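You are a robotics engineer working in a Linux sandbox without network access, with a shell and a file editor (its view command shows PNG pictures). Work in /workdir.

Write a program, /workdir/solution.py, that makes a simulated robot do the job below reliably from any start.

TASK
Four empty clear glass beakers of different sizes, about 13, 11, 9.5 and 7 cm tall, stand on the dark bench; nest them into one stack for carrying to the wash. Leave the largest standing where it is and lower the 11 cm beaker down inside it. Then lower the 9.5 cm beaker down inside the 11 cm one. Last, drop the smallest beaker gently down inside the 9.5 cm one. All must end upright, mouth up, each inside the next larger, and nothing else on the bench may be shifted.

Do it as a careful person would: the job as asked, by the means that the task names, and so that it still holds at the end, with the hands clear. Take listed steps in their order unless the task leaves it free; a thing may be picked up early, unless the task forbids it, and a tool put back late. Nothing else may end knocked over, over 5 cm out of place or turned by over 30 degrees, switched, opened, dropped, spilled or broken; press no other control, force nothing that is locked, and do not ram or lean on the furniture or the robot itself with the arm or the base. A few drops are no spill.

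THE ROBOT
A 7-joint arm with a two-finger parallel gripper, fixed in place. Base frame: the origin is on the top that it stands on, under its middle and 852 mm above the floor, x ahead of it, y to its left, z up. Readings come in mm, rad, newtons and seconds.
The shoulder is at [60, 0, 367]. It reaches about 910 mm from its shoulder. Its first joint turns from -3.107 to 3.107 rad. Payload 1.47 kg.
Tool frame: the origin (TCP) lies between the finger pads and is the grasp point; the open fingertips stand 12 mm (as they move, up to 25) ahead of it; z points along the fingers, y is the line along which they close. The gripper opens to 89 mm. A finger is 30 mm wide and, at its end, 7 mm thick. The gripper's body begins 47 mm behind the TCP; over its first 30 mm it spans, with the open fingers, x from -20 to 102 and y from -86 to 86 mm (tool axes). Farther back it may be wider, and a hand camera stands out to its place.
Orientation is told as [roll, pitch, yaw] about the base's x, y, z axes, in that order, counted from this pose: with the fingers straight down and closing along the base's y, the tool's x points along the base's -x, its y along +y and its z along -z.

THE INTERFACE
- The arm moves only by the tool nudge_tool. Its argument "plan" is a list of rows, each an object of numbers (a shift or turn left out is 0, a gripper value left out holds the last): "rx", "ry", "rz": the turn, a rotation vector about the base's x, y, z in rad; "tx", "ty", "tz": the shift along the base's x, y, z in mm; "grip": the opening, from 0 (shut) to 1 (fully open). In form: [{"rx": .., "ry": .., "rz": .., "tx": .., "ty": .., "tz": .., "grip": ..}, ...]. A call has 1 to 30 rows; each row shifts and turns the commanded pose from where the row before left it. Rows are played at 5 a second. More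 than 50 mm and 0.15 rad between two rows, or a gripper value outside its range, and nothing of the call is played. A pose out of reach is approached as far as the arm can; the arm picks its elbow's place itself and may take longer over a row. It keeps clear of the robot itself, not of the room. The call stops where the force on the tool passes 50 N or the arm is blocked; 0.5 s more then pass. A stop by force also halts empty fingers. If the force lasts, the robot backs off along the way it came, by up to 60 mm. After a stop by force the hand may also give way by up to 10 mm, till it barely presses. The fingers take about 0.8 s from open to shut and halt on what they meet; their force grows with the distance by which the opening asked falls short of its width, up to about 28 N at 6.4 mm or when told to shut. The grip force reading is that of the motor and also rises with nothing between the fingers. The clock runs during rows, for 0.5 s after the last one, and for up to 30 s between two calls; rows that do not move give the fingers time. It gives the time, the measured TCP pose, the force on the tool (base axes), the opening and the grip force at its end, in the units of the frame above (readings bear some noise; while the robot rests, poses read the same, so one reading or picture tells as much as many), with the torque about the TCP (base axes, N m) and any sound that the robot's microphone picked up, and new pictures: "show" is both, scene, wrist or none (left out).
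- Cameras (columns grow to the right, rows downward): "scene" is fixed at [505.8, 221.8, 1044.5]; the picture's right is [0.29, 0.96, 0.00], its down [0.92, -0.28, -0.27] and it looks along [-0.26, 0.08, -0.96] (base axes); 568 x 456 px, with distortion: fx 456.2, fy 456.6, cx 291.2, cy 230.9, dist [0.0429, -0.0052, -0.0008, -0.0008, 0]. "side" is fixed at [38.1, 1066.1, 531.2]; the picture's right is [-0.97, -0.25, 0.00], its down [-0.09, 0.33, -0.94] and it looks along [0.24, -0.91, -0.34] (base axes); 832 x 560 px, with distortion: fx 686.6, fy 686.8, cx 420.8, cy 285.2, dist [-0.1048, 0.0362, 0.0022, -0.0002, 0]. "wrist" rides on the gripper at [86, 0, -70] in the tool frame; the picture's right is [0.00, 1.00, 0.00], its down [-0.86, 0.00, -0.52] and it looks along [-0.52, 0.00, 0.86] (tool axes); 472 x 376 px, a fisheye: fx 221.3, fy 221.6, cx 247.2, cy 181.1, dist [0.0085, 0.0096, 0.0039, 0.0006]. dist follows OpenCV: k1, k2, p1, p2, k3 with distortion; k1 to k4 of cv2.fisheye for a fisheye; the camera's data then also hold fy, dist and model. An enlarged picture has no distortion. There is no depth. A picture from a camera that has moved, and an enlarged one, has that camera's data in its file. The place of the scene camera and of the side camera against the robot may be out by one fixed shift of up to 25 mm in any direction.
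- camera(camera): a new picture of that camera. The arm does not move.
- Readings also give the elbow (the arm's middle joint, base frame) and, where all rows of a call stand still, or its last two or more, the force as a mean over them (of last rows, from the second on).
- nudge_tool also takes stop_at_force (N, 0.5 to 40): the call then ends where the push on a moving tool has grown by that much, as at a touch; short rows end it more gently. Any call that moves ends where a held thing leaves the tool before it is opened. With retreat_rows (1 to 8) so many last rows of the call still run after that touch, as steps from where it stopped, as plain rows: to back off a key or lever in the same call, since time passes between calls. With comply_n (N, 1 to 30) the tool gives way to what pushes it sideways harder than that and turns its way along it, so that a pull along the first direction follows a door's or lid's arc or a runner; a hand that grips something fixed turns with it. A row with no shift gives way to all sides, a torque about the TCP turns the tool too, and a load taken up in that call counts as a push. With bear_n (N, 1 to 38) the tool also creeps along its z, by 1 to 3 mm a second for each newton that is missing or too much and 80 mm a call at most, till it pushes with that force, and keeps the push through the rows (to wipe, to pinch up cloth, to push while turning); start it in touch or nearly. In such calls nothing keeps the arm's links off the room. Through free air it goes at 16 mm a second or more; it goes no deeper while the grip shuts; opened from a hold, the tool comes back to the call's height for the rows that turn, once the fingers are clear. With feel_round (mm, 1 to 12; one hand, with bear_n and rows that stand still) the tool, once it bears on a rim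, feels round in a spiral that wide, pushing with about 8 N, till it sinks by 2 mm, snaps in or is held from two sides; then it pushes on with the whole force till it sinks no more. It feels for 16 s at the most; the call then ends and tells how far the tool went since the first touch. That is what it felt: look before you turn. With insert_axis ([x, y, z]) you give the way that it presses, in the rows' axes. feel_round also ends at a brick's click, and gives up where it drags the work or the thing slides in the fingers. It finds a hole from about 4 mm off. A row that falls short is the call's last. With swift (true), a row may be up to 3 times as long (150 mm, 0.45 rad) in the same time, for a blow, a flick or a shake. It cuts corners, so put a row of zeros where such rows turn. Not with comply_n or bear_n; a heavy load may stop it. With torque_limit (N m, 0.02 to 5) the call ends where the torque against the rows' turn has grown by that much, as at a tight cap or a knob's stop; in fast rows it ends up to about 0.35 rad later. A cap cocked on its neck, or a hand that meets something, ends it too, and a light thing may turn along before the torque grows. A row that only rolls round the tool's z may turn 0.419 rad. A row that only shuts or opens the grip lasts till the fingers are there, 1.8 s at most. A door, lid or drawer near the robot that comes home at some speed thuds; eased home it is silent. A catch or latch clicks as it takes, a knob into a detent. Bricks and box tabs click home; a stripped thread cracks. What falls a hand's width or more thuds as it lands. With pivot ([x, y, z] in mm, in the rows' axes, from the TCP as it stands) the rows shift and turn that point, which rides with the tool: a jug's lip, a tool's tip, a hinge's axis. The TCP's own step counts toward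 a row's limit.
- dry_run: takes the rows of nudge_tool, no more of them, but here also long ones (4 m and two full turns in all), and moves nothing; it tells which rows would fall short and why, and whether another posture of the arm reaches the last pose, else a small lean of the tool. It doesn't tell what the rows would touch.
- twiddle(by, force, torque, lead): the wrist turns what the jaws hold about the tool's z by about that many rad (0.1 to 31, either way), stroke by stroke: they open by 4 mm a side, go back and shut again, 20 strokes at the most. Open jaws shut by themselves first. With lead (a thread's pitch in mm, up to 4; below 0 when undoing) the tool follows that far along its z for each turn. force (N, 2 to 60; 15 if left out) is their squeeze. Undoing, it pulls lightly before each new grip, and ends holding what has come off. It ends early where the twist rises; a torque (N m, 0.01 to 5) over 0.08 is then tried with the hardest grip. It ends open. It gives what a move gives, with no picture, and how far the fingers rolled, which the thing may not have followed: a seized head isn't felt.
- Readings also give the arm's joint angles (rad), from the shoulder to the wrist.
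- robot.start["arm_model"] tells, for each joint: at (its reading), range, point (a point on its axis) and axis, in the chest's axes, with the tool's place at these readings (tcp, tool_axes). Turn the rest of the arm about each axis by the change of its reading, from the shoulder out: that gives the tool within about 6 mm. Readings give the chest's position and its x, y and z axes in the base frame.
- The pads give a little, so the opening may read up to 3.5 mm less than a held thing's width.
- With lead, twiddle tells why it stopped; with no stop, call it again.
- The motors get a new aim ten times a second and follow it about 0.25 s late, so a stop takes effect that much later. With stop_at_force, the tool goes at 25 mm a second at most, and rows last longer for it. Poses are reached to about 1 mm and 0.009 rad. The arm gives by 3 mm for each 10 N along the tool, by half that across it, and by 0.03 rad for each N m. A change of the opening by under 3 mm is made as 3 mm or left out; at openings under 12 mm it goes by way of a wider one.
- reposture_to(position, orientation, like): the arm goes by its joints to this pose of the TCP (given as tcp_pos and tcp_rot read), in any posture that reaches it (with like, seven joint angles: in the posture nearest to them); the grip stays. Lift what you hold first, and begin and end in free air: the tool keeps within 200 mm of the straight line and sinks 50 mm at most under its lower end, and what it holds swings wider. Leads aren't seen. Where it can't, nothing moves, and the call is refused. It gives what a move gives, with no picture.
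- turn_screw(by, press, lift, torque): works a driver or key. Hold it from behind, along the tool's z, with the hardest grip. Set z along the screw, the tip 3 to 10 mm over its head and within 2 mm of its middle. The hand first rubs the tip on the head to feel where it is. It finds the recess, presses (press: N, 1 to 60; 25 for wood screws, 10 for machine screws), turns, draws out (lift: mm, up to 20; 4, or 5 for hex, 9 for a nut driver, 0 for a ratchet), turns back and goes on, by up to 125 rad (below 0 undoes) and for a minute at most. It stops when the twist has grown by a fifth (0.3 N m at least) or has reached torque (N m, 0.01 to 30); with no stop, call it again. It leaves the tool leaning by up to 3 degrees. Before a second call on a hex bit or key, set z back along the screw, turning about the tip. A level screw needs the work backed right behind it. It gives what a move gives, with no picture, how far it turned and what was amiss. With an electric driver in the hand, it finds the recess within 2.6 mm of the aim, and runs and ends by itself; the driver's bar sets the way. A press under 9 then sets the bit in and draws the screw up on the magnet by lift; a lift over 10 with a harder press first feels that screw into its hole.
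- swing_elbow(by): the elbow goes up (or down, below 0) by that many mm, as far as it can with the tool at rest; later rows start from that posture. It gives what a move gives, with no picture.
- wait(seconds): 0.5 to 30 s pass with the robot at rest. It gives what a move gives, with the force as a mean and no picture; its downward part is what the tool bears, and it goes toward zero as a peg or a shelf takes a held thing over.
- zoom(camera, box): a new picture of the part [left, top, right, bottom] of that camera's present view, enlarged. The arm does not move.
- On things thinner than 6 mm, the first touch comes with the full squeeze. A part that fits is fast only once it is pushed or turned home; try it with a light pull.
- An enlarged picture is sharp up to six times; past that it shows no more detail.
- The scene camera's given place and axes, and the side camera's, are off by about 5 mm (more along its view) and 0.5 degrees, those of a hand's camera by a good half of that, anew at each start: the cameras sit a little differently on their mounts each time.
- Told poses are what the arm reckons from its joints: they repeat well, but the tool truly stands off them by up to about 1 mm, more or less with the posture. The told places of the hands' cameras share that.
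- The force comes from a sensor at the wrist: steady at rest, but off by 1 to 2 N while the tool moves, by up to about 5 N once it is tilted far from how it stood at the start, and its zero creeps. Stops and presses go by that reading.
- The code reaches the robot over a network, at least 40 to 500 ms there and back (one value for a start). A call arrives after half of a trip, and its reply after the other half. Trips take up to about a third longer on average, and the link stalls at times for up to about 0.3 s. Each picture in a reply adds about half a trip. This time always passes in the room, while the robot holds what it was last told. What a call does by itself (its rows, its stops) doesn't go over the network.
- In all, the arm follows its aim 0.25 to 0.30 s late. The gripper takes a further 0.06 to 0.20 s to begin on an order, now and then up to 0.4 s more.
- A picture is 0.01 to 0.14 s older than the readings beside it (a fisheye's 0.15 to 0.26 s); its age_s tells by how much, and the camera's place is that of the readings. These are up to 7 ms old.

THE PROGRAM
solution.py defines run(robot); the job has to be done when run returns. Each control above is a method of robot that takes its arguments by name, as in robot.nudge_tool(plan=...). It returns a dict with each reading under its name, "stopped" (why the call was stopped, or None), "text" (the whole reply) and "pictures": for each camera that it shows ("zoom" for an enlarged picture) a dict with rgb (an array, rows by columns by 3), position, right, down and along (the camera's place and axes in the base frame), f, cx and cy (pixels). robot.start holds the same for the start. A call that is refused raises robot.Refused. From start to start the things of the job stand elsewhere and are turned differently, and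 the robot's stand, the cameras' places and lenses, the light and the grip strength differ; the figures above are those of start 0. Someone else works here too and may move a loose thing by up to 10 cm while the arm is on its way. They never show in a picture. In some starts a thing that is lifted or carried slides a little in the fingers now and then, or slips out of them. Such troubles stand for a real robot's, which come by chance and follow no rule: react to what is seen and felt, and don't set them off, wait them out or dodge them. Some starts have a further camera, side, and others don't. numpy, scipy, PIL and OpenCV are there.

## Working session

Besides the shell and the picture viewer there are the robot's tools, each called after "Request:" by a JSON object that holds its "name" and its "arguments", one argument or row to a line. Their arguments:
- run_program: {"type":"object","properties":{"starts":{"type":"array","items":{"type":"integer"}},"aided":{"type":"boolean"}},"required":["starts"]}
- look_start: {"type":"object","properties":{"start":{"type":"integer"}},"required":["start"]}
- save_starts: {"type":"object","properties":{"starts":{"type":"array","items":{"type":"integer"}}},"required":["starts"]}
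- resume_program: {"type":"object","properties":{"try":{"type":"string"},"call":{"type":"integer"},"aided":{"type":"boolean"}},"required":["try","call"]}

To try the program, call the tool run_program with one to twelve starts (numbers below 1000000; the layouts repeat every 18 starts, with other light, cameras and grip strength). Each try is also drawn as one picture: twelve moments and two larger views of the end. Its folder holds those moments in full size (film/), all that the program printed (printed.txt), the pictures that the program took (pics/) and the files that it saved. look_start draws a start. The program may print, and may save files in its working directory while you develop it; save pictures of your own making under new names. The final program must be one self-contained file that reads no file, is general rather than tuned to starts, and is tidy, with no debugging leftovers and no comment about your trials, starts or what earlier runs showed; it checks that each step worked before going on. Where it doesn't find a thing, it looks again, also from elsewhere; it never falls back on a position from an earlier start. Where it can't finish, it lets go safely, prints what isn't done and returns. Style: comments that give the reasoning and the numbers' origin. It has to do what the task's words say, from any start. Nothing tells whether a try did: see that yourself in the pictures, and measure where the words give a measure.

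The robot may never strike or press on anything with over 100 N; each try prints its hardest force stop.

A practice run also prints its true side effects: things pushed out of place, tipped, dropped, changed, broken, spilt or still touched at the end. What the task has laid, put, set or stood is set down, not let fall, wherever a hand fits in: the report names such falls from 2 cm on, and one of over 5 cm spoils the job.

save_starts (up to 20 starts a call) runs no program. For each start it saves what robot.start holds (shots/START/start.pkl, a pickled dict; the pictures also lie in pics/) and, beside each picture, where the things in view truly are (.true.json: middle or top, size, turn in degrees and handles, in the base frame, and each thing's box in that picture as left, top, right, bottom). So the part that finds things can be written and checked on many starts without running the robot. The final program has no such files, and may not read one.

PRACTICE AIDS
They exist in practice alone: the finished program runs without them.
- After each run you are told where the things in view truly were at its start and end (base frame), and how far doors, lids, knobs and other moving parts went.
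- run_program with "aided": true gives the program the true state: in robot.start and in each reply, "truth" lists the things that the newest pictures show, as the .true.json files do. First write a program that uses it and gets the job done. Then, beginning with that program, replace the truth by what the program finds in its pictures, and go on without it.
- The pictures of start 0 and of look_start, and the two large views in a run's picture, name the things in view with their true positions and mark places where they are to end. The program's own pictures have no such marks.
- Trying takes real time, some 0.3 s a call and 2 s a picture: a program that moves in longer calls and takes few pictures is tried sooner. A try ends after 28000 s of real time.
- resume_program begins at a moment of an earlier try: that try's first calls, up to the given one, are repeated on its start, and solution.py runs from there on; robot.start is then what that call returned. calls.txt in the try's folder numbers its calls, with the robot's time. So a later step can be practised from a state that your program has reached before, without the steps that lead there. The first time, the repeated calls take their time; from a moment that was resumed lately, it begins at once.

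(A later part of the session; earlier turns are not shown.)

View /workdir/runs/015_start34/film.png

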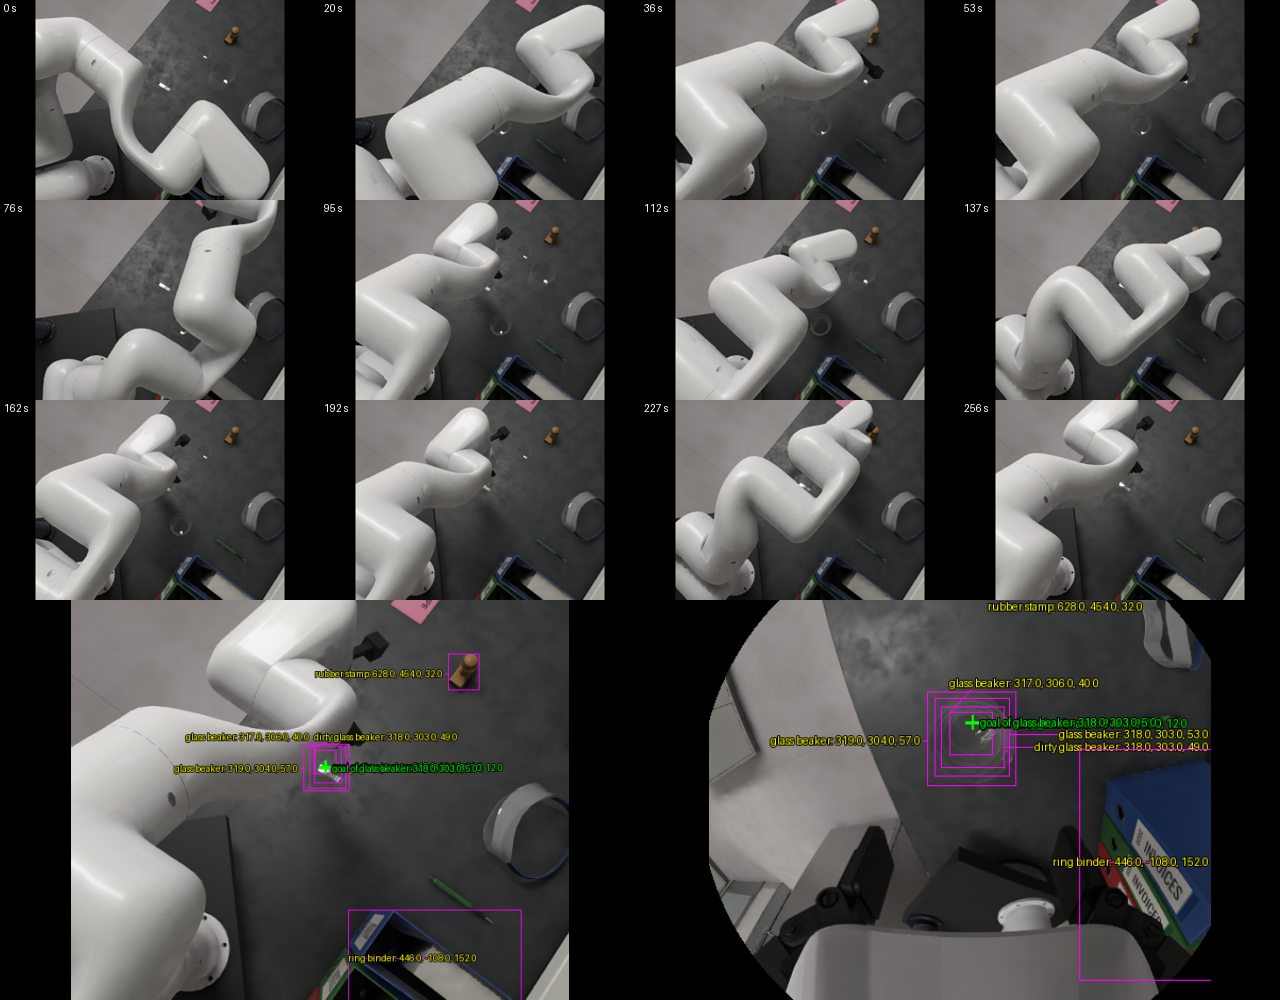

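```bash
cd /workdir && wc -l dev/sol.py && sed -n 1,400p dev/sol.py
```

```text
835 dev/sol.py
"""Nest four glass beakers into the largest one.

Nested walls stand only about 3 mm apart, so no finger fits between them. Each
beaker is therefore carried from inside, by spreading the fingers in its mouth.

Clear glass shows only as a faint outline, so beakers are found by matching
their known outline: roughly in the room's cameras, then closely in the wrist
camera, whose mounting error is first solved from five views of one beaker.

Lengths are in mm, in the base frame. A "foot" is the middle of a beaker's
underside. A "turn" is the hand's (lean, yaw); it leans about the closing line.
"""
from collections import namedtuple

import cv2
import numpy as np
from scipy import ndimage
from scipy.optimize import least_squares, minimize
from scipy.spatial import cKDTree
from scipy.spatial.transform import Rotation

UP = np.array([0.0, 0.0, 1.0])

# The beakers' measures, largest first: height, outer radius of wall and of lip.
NAME = ("13 cm beaker", "11 cm beaker", "9.5 cm beaker", "7 cm beaker")
HEIGHT = (127, 111, 95, 70)
WALL = (47, 41, 35, 26.5)
LIP = (48.7, 42.7, 36.8, 27.7)
FLOOR = 4

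# A grip puts the TCP `level` over the foot and from there `ahead` along the
# fingers. They go in at the opening `free` and are then asked for `hold`.
Grip = namedtuple("Grip", "level ahead free hold")
# Inside, the tips go 28 to 31 deep. Any shallower, the wall folds them inward
# and the hold is weak. The linkage cannot enter the largest mouth, so this
# leaves the feet about 0, 5 and 18 over their floors when they are let go.
# The fingers meet the glass at openings of 48, 37 and 21; `hold` is 5 past that.
INSIDE = {1: Grip(103, 0, 28, 53), 2: Grip(85, -4, 16, 42), 3: Grip(61, -6, 3, 26)}
# Outside, 22 under the lip keeps the gripper's body off the rim at any lean.
OUTSIDE = {k: Grip(HEIGHT[k] - 22, 0, min(89, 2 * WALL[k] + 20), 2 * WALL[k] - 9) for k in INSIDE}
OPEN = 89
# Spread fingers sit askew in the mouth when they lean. Up to these leans
# (degrees) that hardly matters; they hold up to 14, where the reach needs it.
EASY_LEAN = {1: 8, 2: 8, 3: 4}
INSIDE_LEANS = np.arange(-8, 15, 2)
ANY_LEANS = np.arange(-8, 45, 2)

# Heights over the bench. The tallest things on it are ring binders; a shelf
# hangs at about 620, and the wrist's top is 300 over the TCP.
TALL_TOP = 320
SURVEY_LEVEL = 295  # TCP: the camera passes over the binders, the wrist under the shelf
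HOVER_LEVEL = 180   # TCP: the fingertips pass 28 over the largest beaker
LIFT = 150          # a carried foot passes 23 over it

# From the arm's model: the wrist joint lies 247 behind the TCP and 76 toward
# the shoulder, and can be 643 from the shoulder. The last joint turns 3.05 rad
# either way. Both limits are used with a margin.
SHOULDER = np.array([60.0, 0.0, 367.0])
WRIST_REACH = 635
ROLLS = np.linspace(-2.4, 2.4, 17)
# The hanging hand as balls (x, y, z, radius): camera, bracket, linkages, body.
HAND = np.array([[-72, 0, 85, 38], [-55, 0, 135, 40], [0, 52, 70, 35], [0, -52, 70, 35],
                 [0, 0, 115, 50], [0, 0, 190, 48], [0, 0, 260, 48]], float)

# edge_match gives a beaker about 0.75 in plain view, and 0.4 to 0.6 behind
# other glass or against glare. Where there is none it gives up to 0.28, and
# for a beaker of the next size up to 0.4.
PRESENT, RIGHT_SIZE = 0.33, 0.43
# Parts of an outline, as steps of trace() with n = 12.
LIP_AND_SIDES, NEAR_LIP, NEAR_FOOT = np.r_[:144], np.r_[:16, 80:96], np.r_[96:101, 139:164, 220:240]


class Trouble(Exception):
    """A step did not work as planned."""


# ---------------------------------------------------------------- geometry

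def norm(v):
    return np.linalg.norm(v, axis=-1)


def unit(v):
    return v / (norm(v)[..., None] + 1e-9)


def apart(a, b):
    """Level distance."""
    return norm(a[..., :2] - b[..., :2])


def grid(*axes):
    return np.stack(np.meshgrid(*axes, indexing="ij"), -1).reshape(-1, len(axes)).astype(float)


def either_way(extent, step):
    return step * np.arange(-(extent // step), extent // step + 1)


def outward_yaw(point):
    """The yaw at which the last joint reads zero: the camera is on the far side."""
    return np.arctan2(point[1], point[0] - SHOULDER[0]) + np.pi


def pointing(turn):
    return Rotation.from_euler("yz", turn).apply(-UP)


def grasp_point(foot, grip, turn):
    return foot + grip.level * UP + grip.ahead * pointing(turn)


def backed_up(point, turn, z):
    """Where the TCP gets to height z by backing from a point along the fingers."""
    axis = pointing(turn)
    return point + axis * (z - point[2]) / axis[2]


def arm_balls(points, turns):
    """For a row of poses: the wrist joint, and the centres and radii of balls round hand and wrist."""
    frames = Rotation.from_euler("yz", turns).as_matrix()
    back = frames[:, :, 2]
    right = unit(np.cross(points + 247 * back - SHOULDER, back))
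    wrist = points + 247 * back + 76 * np.cross(right, back)
    hand = points[:, None] + HAND[:, :3] @ frames.transpose(0, 2, 1)
    # The forearm joins the wrist from the robot's right, by a housing 115 long.
    housing = np.stack([wrist, wrist + 45 * right, wrist + 82 * right], 1)
    return wrist, np.hstack([hand, housing]), np.r_[HAND[:, 3], 42, 35, 35]


# ---------------------------------------------------------------- pictures

def axes_of(cam):
    return np.array([cam["right"], cam["down"], cam["along"]])


def placed(cam, position, axes):
    return dict(cam, position=position, right=axes[0], down=axes[1], along=axes[2])


def remounted(cam, mount):
    """The camera, shifted by mount[:3] and turned by mount[3:] in its own axes."""
    axes = axes_of(cam)
    return placed(cam, cam["position"] + mount[:3] @ axes, Rotation.from_rotvec(mount[3:]).as_matrix() @ axes)


def project(cam, points):
    """Pixel indices of points in an enlarged picture or in the wrist's fisheye."""
    x, y, z = np.moveaxis((points - cam["position"]) @ axes_of(cam).T, -1, 0)
    if cam.get("model") == "fisheye":
        r = np.hypot(x, y) + 1e-9
        angle = np.arctan2(r, z)
        scale = cam["f"] * angle * np.polyval([*cam["dist"][::-1], 1], angle ** 2) / r
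    else:
        scale = cam["f"] / np.maximum(z, 1)
    return np.stack([x * scale + cam["cx"] - 0.5, y * scale + cam["cy"] - 0.5], -1).astype(np.float32)


def sample(image, pixels):
    """The image at a table of pixels; zero outside it."""
    return cv2.remap(np.asarray(image, np.float32), pixels, None, cv2.INTER_LINEAR)


def pixels_per_mm(cam, point):
    return cam["f"] / norm(point - cam["position"])


def blur(image, sigma):
    return cv2.GaussianBlur(image, (0, 0), sigma)


def log_grey(cam):
    return np.log(cam["rgb"].astype(np.float32).mean(2) + 10)


def line_field(cam, width):
    """Which way lines run at each pixel (as a doubled angle), however faint they are.

    Strength is levelled off just above the picture's grain, so that a bold
    edge counts hardly more than glass; broad streaks are taken out.
    """
    width = max(0.8, width)
    grey = blur(log_grey(cam), max(0.8, 0.35 * width))
    gx, gy = cv2.Scharr(grey, -1, 1, 0), cv2.Scharr(grey, -1, 0, 1)
    power = gx * gx + gy * gy
    grain = 2 * np.median(power) + 1e-6
    tensor = blur(np.dstack([gx * gx - gy * gy, 2 * gx * gy, power]) / np.sqrt(power + grain)[..., None], width)
    field = tensor[..., :2] / (tensor[..., 2:] + 0.7 * np.sqrt(grain))
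    return field - 0.7 * blur(field, 5 * width)


def edge_field(cam, width):
    """Which way it gets brighter at each pixel, levelled off likewise."""
    width = max(0.8, width)
    grey = blur(log_grey(cam), width) - blur(log_grey(cam), 4 * width)
    slope = np.dstack([cv2.Scharr(grey, -1, 1, 0), cv2.Scharr(grey, -1, 0, 1)])
    power = (slope ** 2).sum(2)
    return slope / np.sqrt(power + 6 * np.median(power) + 1e-9)[..., None]


def trace(cam, field, k, feet, inset, n):
    """Field, direction and length of each step round beaker k's outline, for each foot.

    The steps are 8n round the lip, 2n along each side and 8n round the foot.
    """
    h, r = HEIGHT[k], WALL[k] - inset
    feet = np.atleast_2d(feet)[:, None]
    across = np.cross(UP, cam["position"] - feet)
    v = unit(across)
    u = np.cross(v, UP)
    angle = np.linspace(0, 2 * np.pi, 8 * n + 1)[:, None]
    ring = np.cos(angle) * u + np.sin(angle) * v
    # The sides show where sight lines touch the wall: nowhere, from over the mouth.
    cos = np.minimum(r / (norm(across)[..., None] + 1e-9), 1)
    sin = np.sqrt(1 - cos ** 2)
    rise = np.linspace(5, h - 9, 2 * n + 1)[:, None] * (cos < 1) * UP
    curves = [(h - 0.5 - inset) * UP + (LIP[k] - inset) * ring,
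              r * (cos * u + sin * v) + rise,
              r * (cos * u - sin * v) + rise[:, ::-1],
              3 * UP + (r - 0.7) * ring]
    pixels = [project(cam, feet + curve) for curve in curves]
    steps = np.hstack([np.diff(p, axis=1) for p in pixels])
    middles = np.hstack([p[:, :-1] for p in pixels]) + steps / 2
    return sample(field, middles), unit(steps), norm(steps) + 1e-9


def line_match(cam, field, k, feet):
    """How well and how evenly lines follow the outline: tolerant, for searching."""
    f, d, length = trace(cam, field, k, feet, inset=1, n=4)
    agree = f[..., 0] * (d[..., 1] ** 2 - d[..., 0] ** 2) - 2 * f[..., 1] * d[..., 0] * d[..., 1]
    length[:, -32:] *= 0.6  # the foot is the faintest part
    agree = agree.reshape(len(f), -1, 4).mean(2)
    weight = length.reshape(len(f), -1, 4).sum(2)
    mean = np.average(agree, 1, weight)
    return mean - 0.5 * np.sqrt(np.average((agree - mean[:, None]) ** 2, 1, weight))


def edge_match(cam, field, k, feet, part=LIP_AND_SIDES):
    """How much of the outline's part is brighter inside than out, up to 1: sharp, for measuring."""
    f, d, length = (steps[:, part] for steps in trace(cam, field, k, feet, inset=0, n=12))
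    return np.average(f[..., 0] * d[..., 1] - f[..., 1] * d[..., 0], 1, length)


def match_all(match, cam, field, k, feet, *part):
    return np.hstack([match(cam, field, k, some, *part) for some in np.array_split(feet, len(feet) // 1000 + 1)])


def search(cam, bench):
    """Leads (score, beaker, foot) to what looks like a beaker within the arm's reach."""
    xs, ys = np.arange(-200, 950, 3), np.arange(-850, 850, 3)
    feet = grid(xs, ys, [bench])
    pixels = project(cam, feet + 45 * UP)
    reach = apart(feet, SHOULDER)
    shown = (pixels > 0).all(1) & (pixels < cam["rgb"].shape[1::-1]).all(1) & (reach > 170) & (reach < 860)
    if not shown.any():
        return []
    scale = np.median(pixels_per_mm(cam, feet[shown]))
    field = line_field(cam, 1.3 * scale)
    scores = np.zeros((4, len(feet)))
    scores[:, shown] = [match_all(line_match, cam, field, k, feet[shown]) for k in range(4)]
    best = scores.max(0).reshape(len(xs), len(ys))
    leads = []
    # Beakers score 0.2 to 0.45, chance likenesses mostly under 0.15.
    for i in np.flatnonzero((best == ndimage.maximum_filter(best, 21)) & (best > 0.12)):
        around = cv2.getRectSubPix(cam["rgb"], (int(120 * scale),) * 2, pixels[i].tolist()).mean(2)
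        if 25 < np.percentile(around, 25) < 110:  # the bench's grey, unlike walls and floor
            leads.append((best.flat[i], scores[:, i].argmax(), feet[i]))
    return leads


def fit(cam, k, foot, span, slack):
    """The middle of beaker k's lip and its edge_match, for a foot within span (and slack in height) of this one."""
    rise = HEIGHT[k] * UP
    scale = pixels_per_mm(cam, foot + rise)
    stages = [(line_match, line_field(cam, 1.3 * scale), either_way(span, 2), either_way(slack, 5)),
              (edge_match, edge_field(cam, 0.7 * scale), either_way(7.5, 0.7), either_way(slack, 2.5))]
    for match, field, shifts, heights in stages:
        ray = foot + rise - cam["position"]
        basis = np.array([[1, 0, 0], [0, 1, 0], ray / ray[2]])
        feet = foot + grid(shifts, shifts, heights) @ basis
        foot = feet[match_all(match, cam, field, k, feet).argmax()]
    field = edge_field(cam, 0.4 * scale)
    best = minimize(lambda x: -edge_match(cam, field, k, foot + x @ basis)[0], np.zeros(3), method="Nelder-Mead",
                    options=dict(initial_simplex=np.eye(4, 3) * [0.5, 0.5, 1.5], xatol=0.02))
    return foot + best.x @ basis + rise, -best.fun


def solve_mount(sightings):
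    """From (picture, lip as fitted in it): the true lip, the camera's mount error, the worst misfit.

    Misfits count in standard errors: the mount's are the camera's stated
    ones; a fit is good to 0.3 mm across the view and 2 mm along it.
    """
    def misfit(x):
        errors = [x[3:] / [3, 3, 5, 0.009, 0.009, 0.009]]
        for cam, lip in sightings:
            true = remounted(cam, x[3:])
            seen = axes_of(cam) @ (lip - cam["position"])
            due = axes_of(true) @ (x[:3] - true["position"])
            errors += [(unit(due) - unit(seen)) * norm(seen) / 0.3, [(norm(due) - norm(seen)) / 2]]
        return np.concatenate(errors)

    best = least_squares(misfit, np.r_[sightings[0][1], np.zeros(6)], loss="soft_l1", x_scale=[1] * 6 + [0.003] * 3)
    return best.x[:3], best.x[3:], np.abs(best.fun).max()


class BenchMap:
    """Where the bench is bare and where tall things stand, from the wrist's wide pictures.

    The binders are strongly coloured and the bench is dark grey. A column over
    the bench is taken as tall if it looks coloured up to 110 mm or more and
    the bench hardly ever shows through it.
    """
    XS, YS = np.arange(-250, 1000, 10), np.arange(-900, 900, 10)
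    CELLS = grid(XS, YS)
    LEVELS = np.array([0, 35, 70, 110, 150, 190, 230])

    def __init__(self):
        self.in_view, self.grey, self.coloured = np.zeros((3, len(self.CELLS), len(self.LEVELS)))
        self.tall = cKDTree(self.CELLS[:0])

    def add(self, cam):
        rgb = blur(cam["rgb"].astype(np.float32), 1.5) + 5
        rows, columns = np.indices(rgb.shape[:2])
        right, down = (columns - cam["cx"]) / cam["f"], (rows - cam["cy"]) / cam["f"]
        # The fingers begin 0.1 rad under the picture's middle, its black border 1.05 rad out.
        clear = (down < 0.1) & (np.hypot(right, down) < 1.05)
        ratio = rgb / np.median(rgb[clear & (abs(right) < 0.4)], 0)
        coloured = (ratio.max(2) > 1.4 * ratio.min(2)) & (ratio.max(2) > 0.3)
        grey = clear & ~coloured & (ratio.mean(2) > 0.45) & (ratio.mean(2) < 1.5)
        points = np.pad(self.CELLS, [(0, 0), (0, 1)])[:, None] + self.LEVELS[:, None] * UP
        pixels = project(cam, points)
        self.in_view += sample(clear, pixels)
        self.grey += sample(grey, pixels)
        self.coloured += sample(coloured, pixels)
        votes = self.coloured.sum(1)
        high = self.coloured[:, self.LEVELS >= 110].sum(1) >= 1
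        blobs = ndimage.label((high & (votes >= 3.5) & (votes > 5 * self.grey.sum(1))).reshape(len(self.XS), -1))[0].ravel()
        # A small coloured thing right under the camera passes too, but only on a few cells.
        self.tall = cKDTree(self.CELLS[(blobs > 0) & (np.bincount(blobs)[blobs] >= 80)])

    def room(self):
        """How far each cell is from anything not seen to be bare bench."""
        bare = (self.grey[:, 0] > 0.4 * self.in_view[:, 0]) & (self.coloured[:, 0] < 0.5)
        return cKDTree(self.CELLS[~bare]).query(self.CELLS)[0]


# ---------------------------------------------------------------- motion

class Arm:
    """Straight moves to absolute poses."""

    def __init__(self, robot):
        self.robot, self.state = robot, robot.start

    @property
    def point(self):
        return np.array(self.state["tcp_pos"])

    @property
    def rotation(self):
        return Rotation.from_euler("xyz", self.state["tcp_rot"])

    @property
    def turn(self):
        """The yaw is unwrapped by the last joint, so that turns stay in that joint's range."""
        _, lean, yaw = self.state["tcp_rot"]
        wound = outward_yaw(self.point) - self.state["joint angles"][6]
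        return np.array([lean, yaw + 2 * np.pi * round((wound - yaw) / (2 * np.pi))])

    def play(self, point, turn, speed, opening=None, **options):
        """Play one straight move; tell whether it ran to its end."""
        start, end = np.r_[self.state["tcp_rot"][0], self.turn], np.r_[0, turn]
        # Rows last 0.2 s and may turn 0.15 rad.
        count = int(max(norm(point - self.point) / (0.2 * speed), norm(end - start) / 0.13)) + 1
        rotations = Rotation.from_euler("xyz", np.linspace(start, end, count + 1))
        shift = (point - self.point) / count
        rows = [dict(zip(("tx", "ty", "tz", "rx", "ry", "rz"), np.r_[shift, step].tolist()))
                for step in (rotations[1:] * rotations[:-1].inv()).as_rotvec()]
        if opening is not None:
            rows[0]["grip"] = opening / OPEN
        rows.append({"tx": 0.0})  # a picture is up to 0.26 s old: let the arm settle for it
        for i in range(0, len(rows), 30):
            self.state = self.robot.nudge_tool(plan=rows[i:i + 30], **options)
            if self.state["stopped"]:
                return False
        return True

    def go(self, point, turn, speed=150, opening=None):
        """Move in legs short enough to keep the elbow from straying."""
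        legs = int(max(norm(point - self.point) / 250, abs(turn[1] - self.turn[1]) / 1.3)) + 1
        for pose in np.linspace(np.r_[self.point, self.turn], np.r_[point, turn], legs + 1)[1:]:
            if not self.play(pose[:3], pose[3:], speed, opening):
                raise Trouble(f"a move was stopped ({self.state['stopped']})")
            self.raise_elbow()

    def raise_elbow(self):
        """Bring the elbow back over the shoulder-wrist line: swung aside, it can meet the shelf."""
        wrist = arm_balls(self.point[None], self.turn[None])[0][0]
        left = unit(np.cross(UP, wrist - SHOULDER))
```

```bash
cd /workdir && sed -n 400,900p dev/sol.py
```

```text
        left = unit(np.cross(UP, wrist - SHOULDER))
        for _ in range(3):
            if abs((self.state["elbow"] - SHOULDER) @ left) > 45:
                self.state = self.robot.swing_elbow(by=60)

    def settle(self, point, turn):
        """Go there, and take out the error that a longer move leaves."""
        for _ in range(3):
            self.go(point, turn, speed=100)
            if norm(self.point - point) < 0.6 and norm(self.turn - turn) < 0.006:
                return
        if norm(self.point - point) > 2.5:
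            raise Trouble("the arm falls short of its aim")

    def touches(self, point, turn, speed=25):
        """Move slowly, and tell whether a touch ended it; 3 N is just over the sensor's error."""
        return not self.play(point, turn, speed, stop_at_force=3)

    def set_opening(self, opening):
        self.state = self.robot.nudge_tool(plan=[{"grip": opening / OPEN}] + [{"tx": 0.0}] * 3)


# ---------------------------------------------------------------- the job

class Nesting:
    def __init__(self, robot):
        self.robot, self.arm, self.map = robot, Arm(robot), BenchMap()
        self.bench = -5.0   # the robot stands on the bench, give or take 1 cm; calibrate() measures it
        self.mount = None   # the wrist camera's mounting error
        self.feet = {}      # where each free-standing beaker was last seen
        self.leads = []     # unchecked sightings
        self.nested = 0     # how many beakers have been seen standing in the largest
        self.mouth = np.zeros(3)  # the innermost one's foot, from the largest one's
        self.released = 0   # the smallest beaker that has been lifted
        self.grip = None    # the grip in use, while the fingers are at a beaker
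        self.carried = None  # the beaker in the fingers
        self.roll = 0.4     # the last joint's favoured angle

    # ---- choosing poses

    def gaps(self, points, turns, ignored=()):
        """For a row of poses, how far each ball round hand and wrist is from the nearest tall thing or beaker."""
        _, centres, radii = arm_balls(points, turns)
        things = [(self.map.tall.query(centres[..., :2])[0], TALL_TOP)]
        things += [(apart(centres, foot) - LIP[k], HEIGHT[k]) for k, foot in self.feet.items() if k not in ignored]
        return np.min([np.hypot(np.maximum(beside, 0), np.maximum(centres[..., 2] - self.bench - top, 0))
                       for beside, top in things], 0) - radii

    def crowding(self, start, start_turn, end, turn, ignored):
        """Cost of a straight move for coming within 18 of things; infinite out of reach."""
        points, turns = np.linspace(start, end, 9)[1:], np.linspace(start_turn, turn, 9)[1:]
        stretch = norm(arm_balls(points, turns)[0] - SHOULDER)
        if stretch[-1] > WRIST_REACH or stretch.max() > WRIST_REACH + 8:
            return np.inf
        intrusion = np.maximum(18 - self.gaps(points, turns, ignored), 0) ** 2
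        return (intrusion.max(0) + intrusion[-1]).sum() / 2

    def plan(self, stops, leans, ignored=(), easy=8):
        """One turn for each stop, all of one lean so that a carried beaker stays upright.

        A stop is (place, route); route(turn) lists the TCP's points there.
        Leans (degrees) past `easy` are a last resort. Gives None if none reaches every stop.
        """
        best_cost, best = np.inf, None
        for lean in sorted(leans, key=abs):
            total = 2 * lean ** 2 + 500 * max(abs(lean) - easy, 0)  # 8 degrees weigh like 11 mm less room
            if total >= best_cost:
                break
            point, turns = self.arm.point, [self.arm.turn]
            for place, route in stops:
                options = []
                for roll in ROLLS:
                    turn = np.array([np.radians(lean), outward_yaw(place) - roll])
                    points = route(turn)
                    cost = 5 * (roll - self.roll) ** 2 + self.crowding(point, turns[-1], points[0], turn, ignored)
                    cost += sum(self.crowding(a, turn, b, turn, ignored) for a, b in zip(points, points[1:]))
                    options.append((cost, turn, points[-1]))
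                cost, turn, point = min(options, key=lambda option: option[0])
                total += cost
                turns.append(turn)
            if total < best_cost:
                best_cost, best = total, turns[1:]
        return best

    def hover(self, target, level):
        """Point the hand at the target from that height over the bench."""
        def route(turn):
            return [backed_up(target, turn, self.bench + level)]

        turns = self.plan([(target, route)], ANY_LEANS)
        if turns is None:
            raise Trouble("a place to be looked at is out of reach")
        point, turn = route(turns[0])[0], turns[0]
        opening = None if self.grip else OPEN  # open fingers stay out of the view
        if self.arm.point[2] > point[2] + 30 and apart(self.arm.point, point) > 150:
            # Coming from higher up, sink late: the way may lead over something tall.
            self.arm.go(np.r_[(self.arm.point + point)[:2] / 2, self.arm.point[2]], (self.arm.turn + turn) / 2)
        self.arm.go(point, turn, opening=opening)

    # ---- looking

    def wrist_picture(self, box=None):
        if box is None:
            cam = self.robot.camera(camera="wrist")["pictures"]["wrist"]
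        else:
            cam = self.robot.zoom(camera="wrist", box=[int(v) for v in box])["pictures"]["zoom"]
        return cam if self.mount is None else remounted(cam, self.mount)

    def close_up(self, k, foot, span):
        """An enlarged wrist picture of where beaker k would be with its foot within span of there."""
        start = self.robot.start
        cam = start["pictures"]["wrist"]
        since = self.arm.rotation * Rotation.from_euler("xyz", start["tcp_rot"]).inv()
        cam = placed(cam, self.arm.point + since.apply(np.subtract(cam["position"], start["tcp_pos"])),
                     since.apply(axes_of(cam)))
        ring = Rotation.from_euler("z", np.arange(0, 6.2, 0.3)[:, None]).apply([LIP[k] + span + 4, 0, 0])
        pixels = project(cam, foot + np.vstack([ring, ring + HEIGHT[k] * UP]))
        pixels = np.clip(pixels, 0, cam["rgb"].shape[1::-1])
        return self.wrist_picture([*pixels.min(0), *pixels.max(0)])

    def measure(self, cam, k, guess, span, least=PRESENT):
        """Beaker k's foot, at the guess's height, or None if the picture does not show it there."""
        slack = 15 if self.mount is None else 3
        lip, score = fit(cam, k, guess, span, slack)
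        excess = lip[2] - HEIGHT[k] - guess[2]
        # The known height fixes the distance better than the lip's apparent size does.
        ray = lip - cam["position"]
        foot = lip - ray * excess / ray[2] - HEIGHT[k] * UP
        if span and apart(foot, guess) < 1.5:
            score += 0.08  # a chance likeness would hardly lie just where the beaker is due
        return foot if score >= least and abs(excess) <= slack + 6 else None

    def look(self, k, guess, span, least=PRESENT):
        """Note where beaker k stands if it is within span of the guess; tell whether it is."""
        foot = self.measure(self.close_up(k, guess, span), k, guess, span, least)
        if foot is not None:
            self.feet[k] = foot
        return foot is not None

    def scan_room(self, camera="scene"):
        """Gather leads from four overlapping enlargements: the plain picture is too coarse for glass."""
        if camera in self.robot.start["pictures"]:
            size = self.robot.start["pictures"][camera]["rgb"].shape[1::-1]
            for corner in grid([0, 0.42], [0, 0.42]):
                box = np.r_[corner * size, (corner + 0.58) * size].astype(int).tolist()
                self.leads += search(self.robot.zoom(camera=camera, box=box)["pictures"]["zoom"], self.bench)

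    def scan_around(self, place):
        """Gather leads with the wrist camera, turning it about over a place."""
        size = np.tile(self.robot.start["pictures"]["wrist"]["rgb"].shape[1::-1], 2)
        self.hover(place, SURVEY_LEVEL)
        point = np.r_[place[:2], self.bench + SURVEY_LEVEL]
        for roll in (2.3, 0.8, -0.8, -2.3):
            self.arm.go(point, [0, outward_yaw(place) - roll])
            for box in ([0.12, 0, 0.6, 0.6], [0.45, 0, 0.93, 0.6]):  # the view past the fingers, in halves
                self.leads += search(self.wrist_picture(size * box), self.bench)

    def middle(self):
        """A place in easy reach amid the known beakers, or else where the scene camera looks."""
        cam = self.robot.start["pictures"]["scene"]
        aim = cam["position"] - np.multiply(cam["along"], cam["position"][2] / cam["along"][2])
        out = (np.mean([aim, *self.feet.values()], 0) - SHOULDER)[:2]
        return np.r_[SHOULDER[:2] + unit(out) * np.clip(norm(out), 350, 600), self.bench]

    def places_for(self, k):
        """Where beaker k may be, the likeliest first, looking from elsewhere as they run out."""
        if k in self.feet:
            yield self.feet[k]
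        tried = []
        for scan, least in ((None, 0.2), (self.scan_room, 0.2), (lambda: self.scan_around(self.middle()), 0.18),
                            (self.scan_room, 0.15), (lambda: self.scan_room("side"), 0.12)):
            if scan:
                scan()
            for _ in range(2):
                taken = tried + [foot for j, foot in self.feet.items() if j != k]
                fresh = [(score, foot) for score, j, foot in self.leads
                         if j == k and score > least and all(apart(foot, other) > 45 for other in taken)]
                if fresh:
                    tried.append(max(fresh, key=lambda lead: lead[0])[1])
                    yield tried[-1]

    def find(self, k):
        """Visit the places where beaker k may be, from high up, and map what stands about them."""
        for place in self.places_for(k):
            self.hover(place + HEIGHT[k] * UP, SURVEY_LEVEL)
            self.map.add(self.wrist_picture())
            # A room camera may be 35 out, and someone may have moved the beaker by 100.
            if self.look(k, place, 36, RIGHT_SIZE) or self.look(k, place, 120, RIGHT_SIZE):
                self.leads = [lead for lead in self.leads if lead[1] != k]
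                return
        raise Trouble(f"the {NAME[k]} is nowhere to be seen standing")

    def calibrate(self):
        """Solve the wrist camera's mount and the bench's height at the beaker with most room.

        Views from all round show the mount's sideways error; leaning ones
        tell its error along the tool from the bench's height.
        """
        def room(k):
            return min(self.map.tall.query(self.feet[k][:2])[0], 260) - abs(apart(self.feet[k], SHOULDER) - 480) / 3

        k = max(self.feet, key=room)
        lip = self.feet[k] + HEIGHT[k] * UP
        self.hover(lip, HOVER_LEVEL + 50)
        sightings = []
        for roll, lean, higher in ((0.6, 0.3, 50), (1.8, -0.25, 10), (0, 0, 0), (-1.8, 0.3, 10), (-0.6, -0.25, 50)):
            turn = [lean, outward_yaw(lip) - roll]
            self.arm.go(backed_up(lip, turn, self.bench + HOVER_LEVEL + higher), turn)
            cam = self.close_up(k, self.feet[k], 20)
            seen, score = fit(cam, k, self.feet[k], 20, 15)
            if score > PRESENT:
                sightings.append((cam, seen))
        lip, mount, misfit = solve_mount(sightings) if len(sightings) >= 4 else (None, None, np.inf)
        if misfit > 5:
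            self.find(k)
            raise Trouble(f"the views of the {NAME[k]} disagree")
        self.mount, self.bench = mount, lip[2] - HEIGHT[k]
        self.feet = {j: np.r_[foot[:2], self.bench] for j, foot in self.feet.items()}

    def inspect_stack(self, due):
        """Look into the stack for where it stands and what it holds; beaker `due` should be in it.

        The lamp's glare on the bench can hide a lip; it shifts with the camera's height.
        """
        found = False
        for level in (HOVER_LEVEL + 10, HOVER_LEVEL + 60, SURVEY_LEVEL):
            self.hover(self.feet[0] + HEIGHT[0] * UP, level)
            cam = self.close_up(0, self.feet[0], 20)
            foot = self.measure(cam, 0, self.feet[0], 20)
            if foot is None:
                continue
            self.feet[0], found = foot, True
            for k in range(self.nested, min(self.nested + 2, 4)):
                inner = self.measure(cam, k, np.r_[(foot + self.mouth)[:2], foot[2] + k * FLOOR], 0)
                if inner is not None and k <= self.released:
                    self.nested, self.mouth = k, inner - foot
            if self.nested >= due:
                break
        if not found:
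            self.find(0)
            raise Trouble(f"the {NAME[0]} was not where it had been")
        self.feet = {k: foot for k, foot in self.feet.items() if not 0 < k <= self.nested}

    # ---- handling

    def pick_stop(self, foot, grip):
        def route(turn):
            grasp = grasp_point(foot, grip, turn)
            return [backed_up(grasp, turn, self.bench + HOVER_LEVEL), grasp, grasp + LIFT * UP]
        return foot, route

    def put_stop(self, foot, grip, lowest=0):
        def route(turn):
            grasp = grasp_point(foot, grip, turn)
            return [grasp + LIFT * UP, np.r_[grasp[:2], max(grasp[2], self.bench + lowest)]]
        return foot, route

    def sight_carried(self, part, span):
        """How well a part of the carried beaker shows, and how far it is from where it should hang."""
        k = self.carried
        foot = self.arm.point - grasp_point(0, self.grip, self.arm.turn)
        cam = self.close_up(k, foot, 12)
        shifts = grid(either_way(span, 0.6), either_way(span, 0.6), [0])
        scores = match_all(edge_match, cam, edge_field(cam, 0.6 * pixels_per_mm(cam, foot)), k, foot + shifts, part)
        best = np.argmax(scores - 0.01 * norm(shifts))  # in doubt, the smaller shift
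        return scores[best], shifts[best]

    def pressure(self):
        """How far the glass keeps the fingers from the opening asked: 2.5 in a weak hold, 4 or more in a firm one."""
        return abs(self.arm.state["width"] - self.grip.hold)

    def holding(self):
        """A beaker counts as lost only if it is neither felt nor seen in the fingers."""
        return self.pressure() > 1.5 or self.sight_carried(NEAR_LIP, 5)[0] > PRESENT

    def check_hold(self):
        if not self.holding():
            raise Trouble(f"the {NAME[self.carried]} has slipped out")

    def pick(self, k, grip, turn):
        """Look at beaker k once more from right over it, take it and lift it."""
        planned = self.feet[k]
        self.arm.go(backed_up(grasp_point(planned, grip, turn), turn, self.bench + HOVER_LEVEL), turn, opening=OPEN)
        if not self.look(k, planned, 20):
            self.find(k)
            raise Trouble(f"the {NAME[k]} was not where it had been")
        grasp = grasp_point(self.feet[k], grip, turn)
        self.arm.set_opening(grip.free)
        self.grip = grip
        self.arm.settle(grasp - 50 * pointing(turn), turn)  # the tips are still short of the rim
        if self.arm.touches(grasp, turn) and norm(self.arm.point - grasp) > 3:
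            raise Trouble(f"the fingers met something at the {NAME[k]}")
        self.arm.set_opening(grip.hold)
        if self.pressure() < 1.5:
            raise Trouble(f"the fingers found no hold on the {NAME[k]}")
        self.carried = k
        self.arm.go(grasp + 10 * UP, turn, speed=50)  # try the hold where a fall does no harm
        if self.pressure() < 1.5:
            self.arm.touches(grasp, turn, speed=8)
            self.let_go()
            raise Trouble(f"the hold on the {NAME[k]} gave way")
        self.arm.go(grasp + LIFT * UP, turn, speed=100)
        self.check_hold()

    def let_go(self):
        """Free the fingers and draw them straight out."""
        self.arm.set_opening(self.grip.free)
        self.carried, turn = None, self.arm.turn
        if self.arm.point[2] < self.bench + HOVER_LEVEL:
            self.arm.go(self.arm.point - 45 * pointing(turn), turn, speed=50)
            self.arm.go(np.r_[self.arm.point[:2], self.bench + HOVER_LEVEL + 10], turn)
        self.grip = None

    def set_down(self, foot, turn):
        """Stand the carried beaker on the bench."""
        grasp = grasp_point(foot, self.grip, turn)
        self.arm.go(grasp + LIFT * UP, turn, speed=120)
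        if self.holding():
            if self.arm.touches(grasp + 6 * UP, turn) and self.arm.point[2] > grasp[2] + 15:
                raise Trouble("something is in the way on the bench")
            self.arm.touches(grasp - 4 * UP, turn, speed=8)
        self.let_go()

    def free_spot(self, k):
        """Bare bench in easy reach, with room for the hand, as near to beaker k as may be."""
        cells, room = self.map.CELLS, self.map.room()
        for j, foot in self.feet.items():
            if j != k:
                room = np.minimum(room, apart(cells, foot) - LIP[j] - 30)
        reach = apart(cells, SHOULDER)
        room[(reach < 330) | (reach > 680)] = 0  # clear of the robot's stand, and no lean needed
        best = np.argmax(np.minimum(room, 80) - 0.1 * apart(cells, self.feet[k]))
        if room[best] < LIP[k] + 12:
            raise Trouble("no free spot on the bench")
        return np.r_[cells[best], self.bench]

    def fetch(self, k):
        """Bring a far beaker nearer. Held from outside, it allows the lean that the reach needs."""
        spot, grip = self.free_spot(k), OUTSIDE[k]
        turns = self.plan([self.pick_stop(self.feet[k], grip), self.put_stop(spot, grip)], ANY_LEANS, [k])
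        if turns is None:
            raise Trouble(f"the {NAME[k]} is out of reach")
        self.pick(k, grip, turns[0])
        self.set_down(spot, turns[1])
        self.feet[k] = spot

    def plan_carry(self, k):
        stops = [self.pick_stop(self.feet[k], INSIDE[k]), self.put_stop(self.feet[0], INSIDE[k], lowest=96)]
        return self.plan(stops, INSIDE_LEANS, [k], EASY_LEAN[k])

    def lower(self, seat, turn):
        """Lower the carried beaker into the stack as far as it goes, and let go."""
        # With the TCP 96 to 107 over the bench, the foot meets the floor or the
        # linkage the largest rim. A touch well above that is one on the mouth.
        way = np.linspace(np.r_[seat[:2], self.bench + 112], seat - 3 * UP, 40)
        # Beside a binder, the wrist may have to stop over that a little sooner.
        clear = self.gaps(way, np.tile(turn, (len(way), 1)), self.feet).min(1) > 0
        if not self.arm.touches(way[0], turn):
            self.arm.touches(way[np.cumprod(clear[1:]).sum()], turn, speed=8)
        if self.arm.point[2] > self.bench + 122:
            raise Trouble(f"the {NAME[self.carried]} caught on the way down")
        self.let_go()

    def nest(self, k):
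        if k not in self.feet:
            self.find(k)
        turns = self.plan_carry(k)
        # The fingers nearly fill the smallest beaker, so that it would tilt with them.
        if turns is None or (k == 3 and turns[0][0] > np.radians(EASY_LEAN[k] + 1)
                             and apart(self.feet[k], SHOULDER) > apart(self.feet[0], SHOULDER)):
            self.fetch(k)
            turns = self.plan_carry(k)
        if turns is None:
            raise Trouble("the stack is out of reach")
        grip, turn = INSIDE[k], turns[1]
        self.pick(k, grip, turns[0])
        score, sway = self.sight_carried(NEAR_FOOT, 16)
        sway = Rotation.from_euler("z", turn[1] - turns[0][1]).apply(sway) * (score > PRESENT)
        # A tilted beaker fits while its foot is off by less than the play on both sides; walls are 2.5 thick.
        if norm(sway) > 2 * (WALL[k - 1] - 2.5 - WALL[k]):
            raise Trouble(f"the {NAME[k]} hangs askew")
        self.arm.go(grasp_point(self.feet[0], grip, turn) + LIFT * UP, turn, speed=120)
        self.check_hold()
        if not self.look(0, self.feet[0], 20):  # through the carried beaker
            raise Trouble("the stack was not where it had been")
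        seat = grasp_point(self.feet[0] + self.mouth + FLOOR * UP - 0.6 * sway, grip, turn)
        self.arm.settle(np.r_[seat[:2], self.arm.point[2]], turn)
        self.lower(seat, turn)

    def recover(self):
        """Get the hand empty and clear: a beaker still held goes back where it stood."""
        if self.carried and self.holding():
            origin, turn = self.feet[self.carried], self.arm.turn
            self.arm.go(np.r_[self.arm.point[:2], grasp_point(origin, self.grip, turn)[2] + LIFT], turn, speed=50)
            turns = self.plan([self.put_stop(origin, self.grip)], [np.degrees(turn[0])], [self.carried]) or [turn]
            self.set_down(origin, turns[0])
        elif self.grip:
            self.let_go()

    def work(self):
        """Carry on from whatever has been done so far."""
        self.recover()
        if self.mount is None:
            if not self.feet:
                self.scan_room()
            # The clearest first: by the time for a hidden one, the arm has left its place.
            clarity = [max([score for score, j, _ in self.leads if j == k], default=0) for k in range(4)]
            for k in sorted(set(range(4)) - set(self.feet), key=lambda k: -clarity[k]):
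                self.find(k)
            self.calibrate()
        self.inspect_stack(self.nested)
        for k in range(self.nested + 1, 4):
            self.released = k
            self.nest(k)
            self.inspect_stack(k)
            if self.nested < k:
                raise Trouble(f"the {NAME[k]} is not seen in the stack")
        self.hover(self.feet[0] + HEIGHT[0] * UP, SURVEY_LEVEL)


def run(robot):
    job = Nesting(robot)
    # Each new attempt favours another side to look and grip from.
    for job.roll in (0.4, -0.5, 1.2) * 3:
        try:
            job.work()
            print("All four beakers stand nested.")
            return
        except (Trouble, robot.Refused) as trouble:
            print(f"Setback: {trouble}.")
    try:
        job.recover()
    except (Trouble, robot.Refused) as trouble:
        print(f"The hand could not be cleared: {trouble}.")
    for k in range(job.nested + 1, 4):
        print(f"Not done: the {NAME[k]} is not in the {NAME[k - 1]}.")
```

```bash
cd /workdir && cat dev/debug_tail.py dev/mk.sh dev/ed.py dev/sm.py; ls runs | tail -20
```

```text
# DEBUG
import pickle as _pk
_fit=fit
def fit(cam,k,foot,span,heights=(0,)):
    lip,s=_fit(cam,k,foot,span,heights); _log(f'fit k{k} span{span} {(lip-HEIGHT[k]*UP).round(1)} d{(lip-HEIGHT[k]*UP-foot).round(1)} s{s:.2f}'); return lip,s
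_sm=solve_mount
def solve_mount(s):
    r=_sm(s); _log(f'mount n{len(s)} {r[0].round(1)} {(r[1]*[1,1,1,1e3,1e3,1e3]).round(1)} {r[2]:.1f}'); return r
_L=[]; _J=[]
def _log(t): _L.append(f"{_J[0].arm.state['clock']:6.1f} {t}")
def _wrap(c,n,f):
    o=getattr(c,n)
    def w(s,*a,**k):
        r=o(s,*a,**k); t=f(s,a,k,r)
        if t: _log(n+' '+t)
        return r
    setattr(c,n,w)
_wrap(Nesting,'__init__',lambda s,a,k,r:_J.insert(0,s))
_wrap(Nesting,'plan',lambda s,a,k,r:str(r and [(round(np.degrees(t[0])),round(float(outward_yaw(p[0])-t[1]),1)) for t,p in zip(r,a[0])]))
for _n in('scan_room','scan_around'): _wrap(Nesting,_n,lambda s,a,k,r:' '.join(f'{x:.2f}:{j}{f[:2].round()}' for x,j,f in sorted(s.leads,key=lambda l:-l[0])[:12]))
_wrap(Arm,'set_opening',lambda s,a,k,r:f"{a[0]} -> {s.state['width']} F{s.state['ft_force']}")
_wrap(Arm,'play',lambda s,a,k,r:f"{np.round(a[0],1)} err{(s.point-a[0]).round(1)} w{s.state['width']} el{(s.state['elbow']-SHOULDER)@unit(np.cross(UP,arm_balls(s.point[None],s.turn[None])[0][0]-SHOULDER)):.0f} F{s.state['ft_force']} {[l for l in s.state['text'].splitlines() if 'leant' in l or 'out of reach' in l or 'sound' in l] or ''} {'touch' if k else ''} {s.state['stopped'] or ''}")
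_wrap(Nesting,'sight_carried',lambda s,a,k,r:f'{len(a[0])} {r[0]:.2f} {r[1].round(1)}')
_wrap(Arm,'touches',lambda s,a,k,r:f'{r} level {s.point[2]-_J[0].bench:.1f}')
_run=run
def run(robot):
    try: _run(robot)
    finally:
        open('log.txt','w').write('\n'.join(_L)+'\n'); j=_J[0]
        _pk.dump(dict(tall=j.map.tall.data,room=j.map.room(),bench=j.bench,mount=j.mount),open('map.pkl','wb'))
cat /workdir/dev/sol.py /workdir/dev/debug_tail.py $@ > /workdir/solution.py
class Ed:
    def __init__(s,f='/workdir/dev/sol.py'): s.f=f; s.t=open(f).read()
    def r(s,a,b):
        assert s.t.count(a)==1,(s.t.count(a),a); s.t=s.t.replace(a,b)
    def span(s,a,z,b):
        assert s.t.count(a)==1,(s.t.count(a),a); i=s.t.index(a); j=s.t.index(z,i+1); s.t=s.t[:i]+b+s.t[j:]
    def save(s): open(s.f,'w').write(s.t)
import sys,glob,re
for d in sorted(sum([glob.glob(f'/workdir/runs/{a}*/log.txt') for a in sys.argv[1:]],[])):
    t=open(d).read(); F=lambda p:re.findall(p,t)
    el=list(map(int,F(r' el(-?\d+)')))
    print(d.split('/')[-2],'cal',F(r'mount n(\d).*\] (\S+)\n'),'el',min(el),max(el),'plans',' '.join(F(r'plan (None|\[\(.*\), \(.*)')).replace(', ',','))
    print('    out',' '.join(sorted(F(r'span(?:20|36|120) .* s(\S+)'))[:4]),'in',' '.join(sorted(F(r'k[123] span0 .* s(\S+)'))[:3]),'w',' '.join(F(r'set_opening (?:53|42|26) -> (\S+)')),'/',' '.join(F(r' w(\S+) el.*touch stopped')),'sway',' '.join(x.replace(' 0. ]',']').replace('  ',' ') for x in F(r'sight_carried \d+ (.*)')),'touch',' '.join(F(r'touches True level (\S+)')),*set(F(r"\['(.*?)'\]")),*F(r'(blocked.{20})'))
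008_start10
008_start14
008_start16
008_start17
008_start2
008_start3
008_start5
008_start8
009_start16
010_start16
011_start16
012_start14
012_start4
013_start14
014_start16
014_start2
015_start1
015_start14
015_start34
015_start8
```

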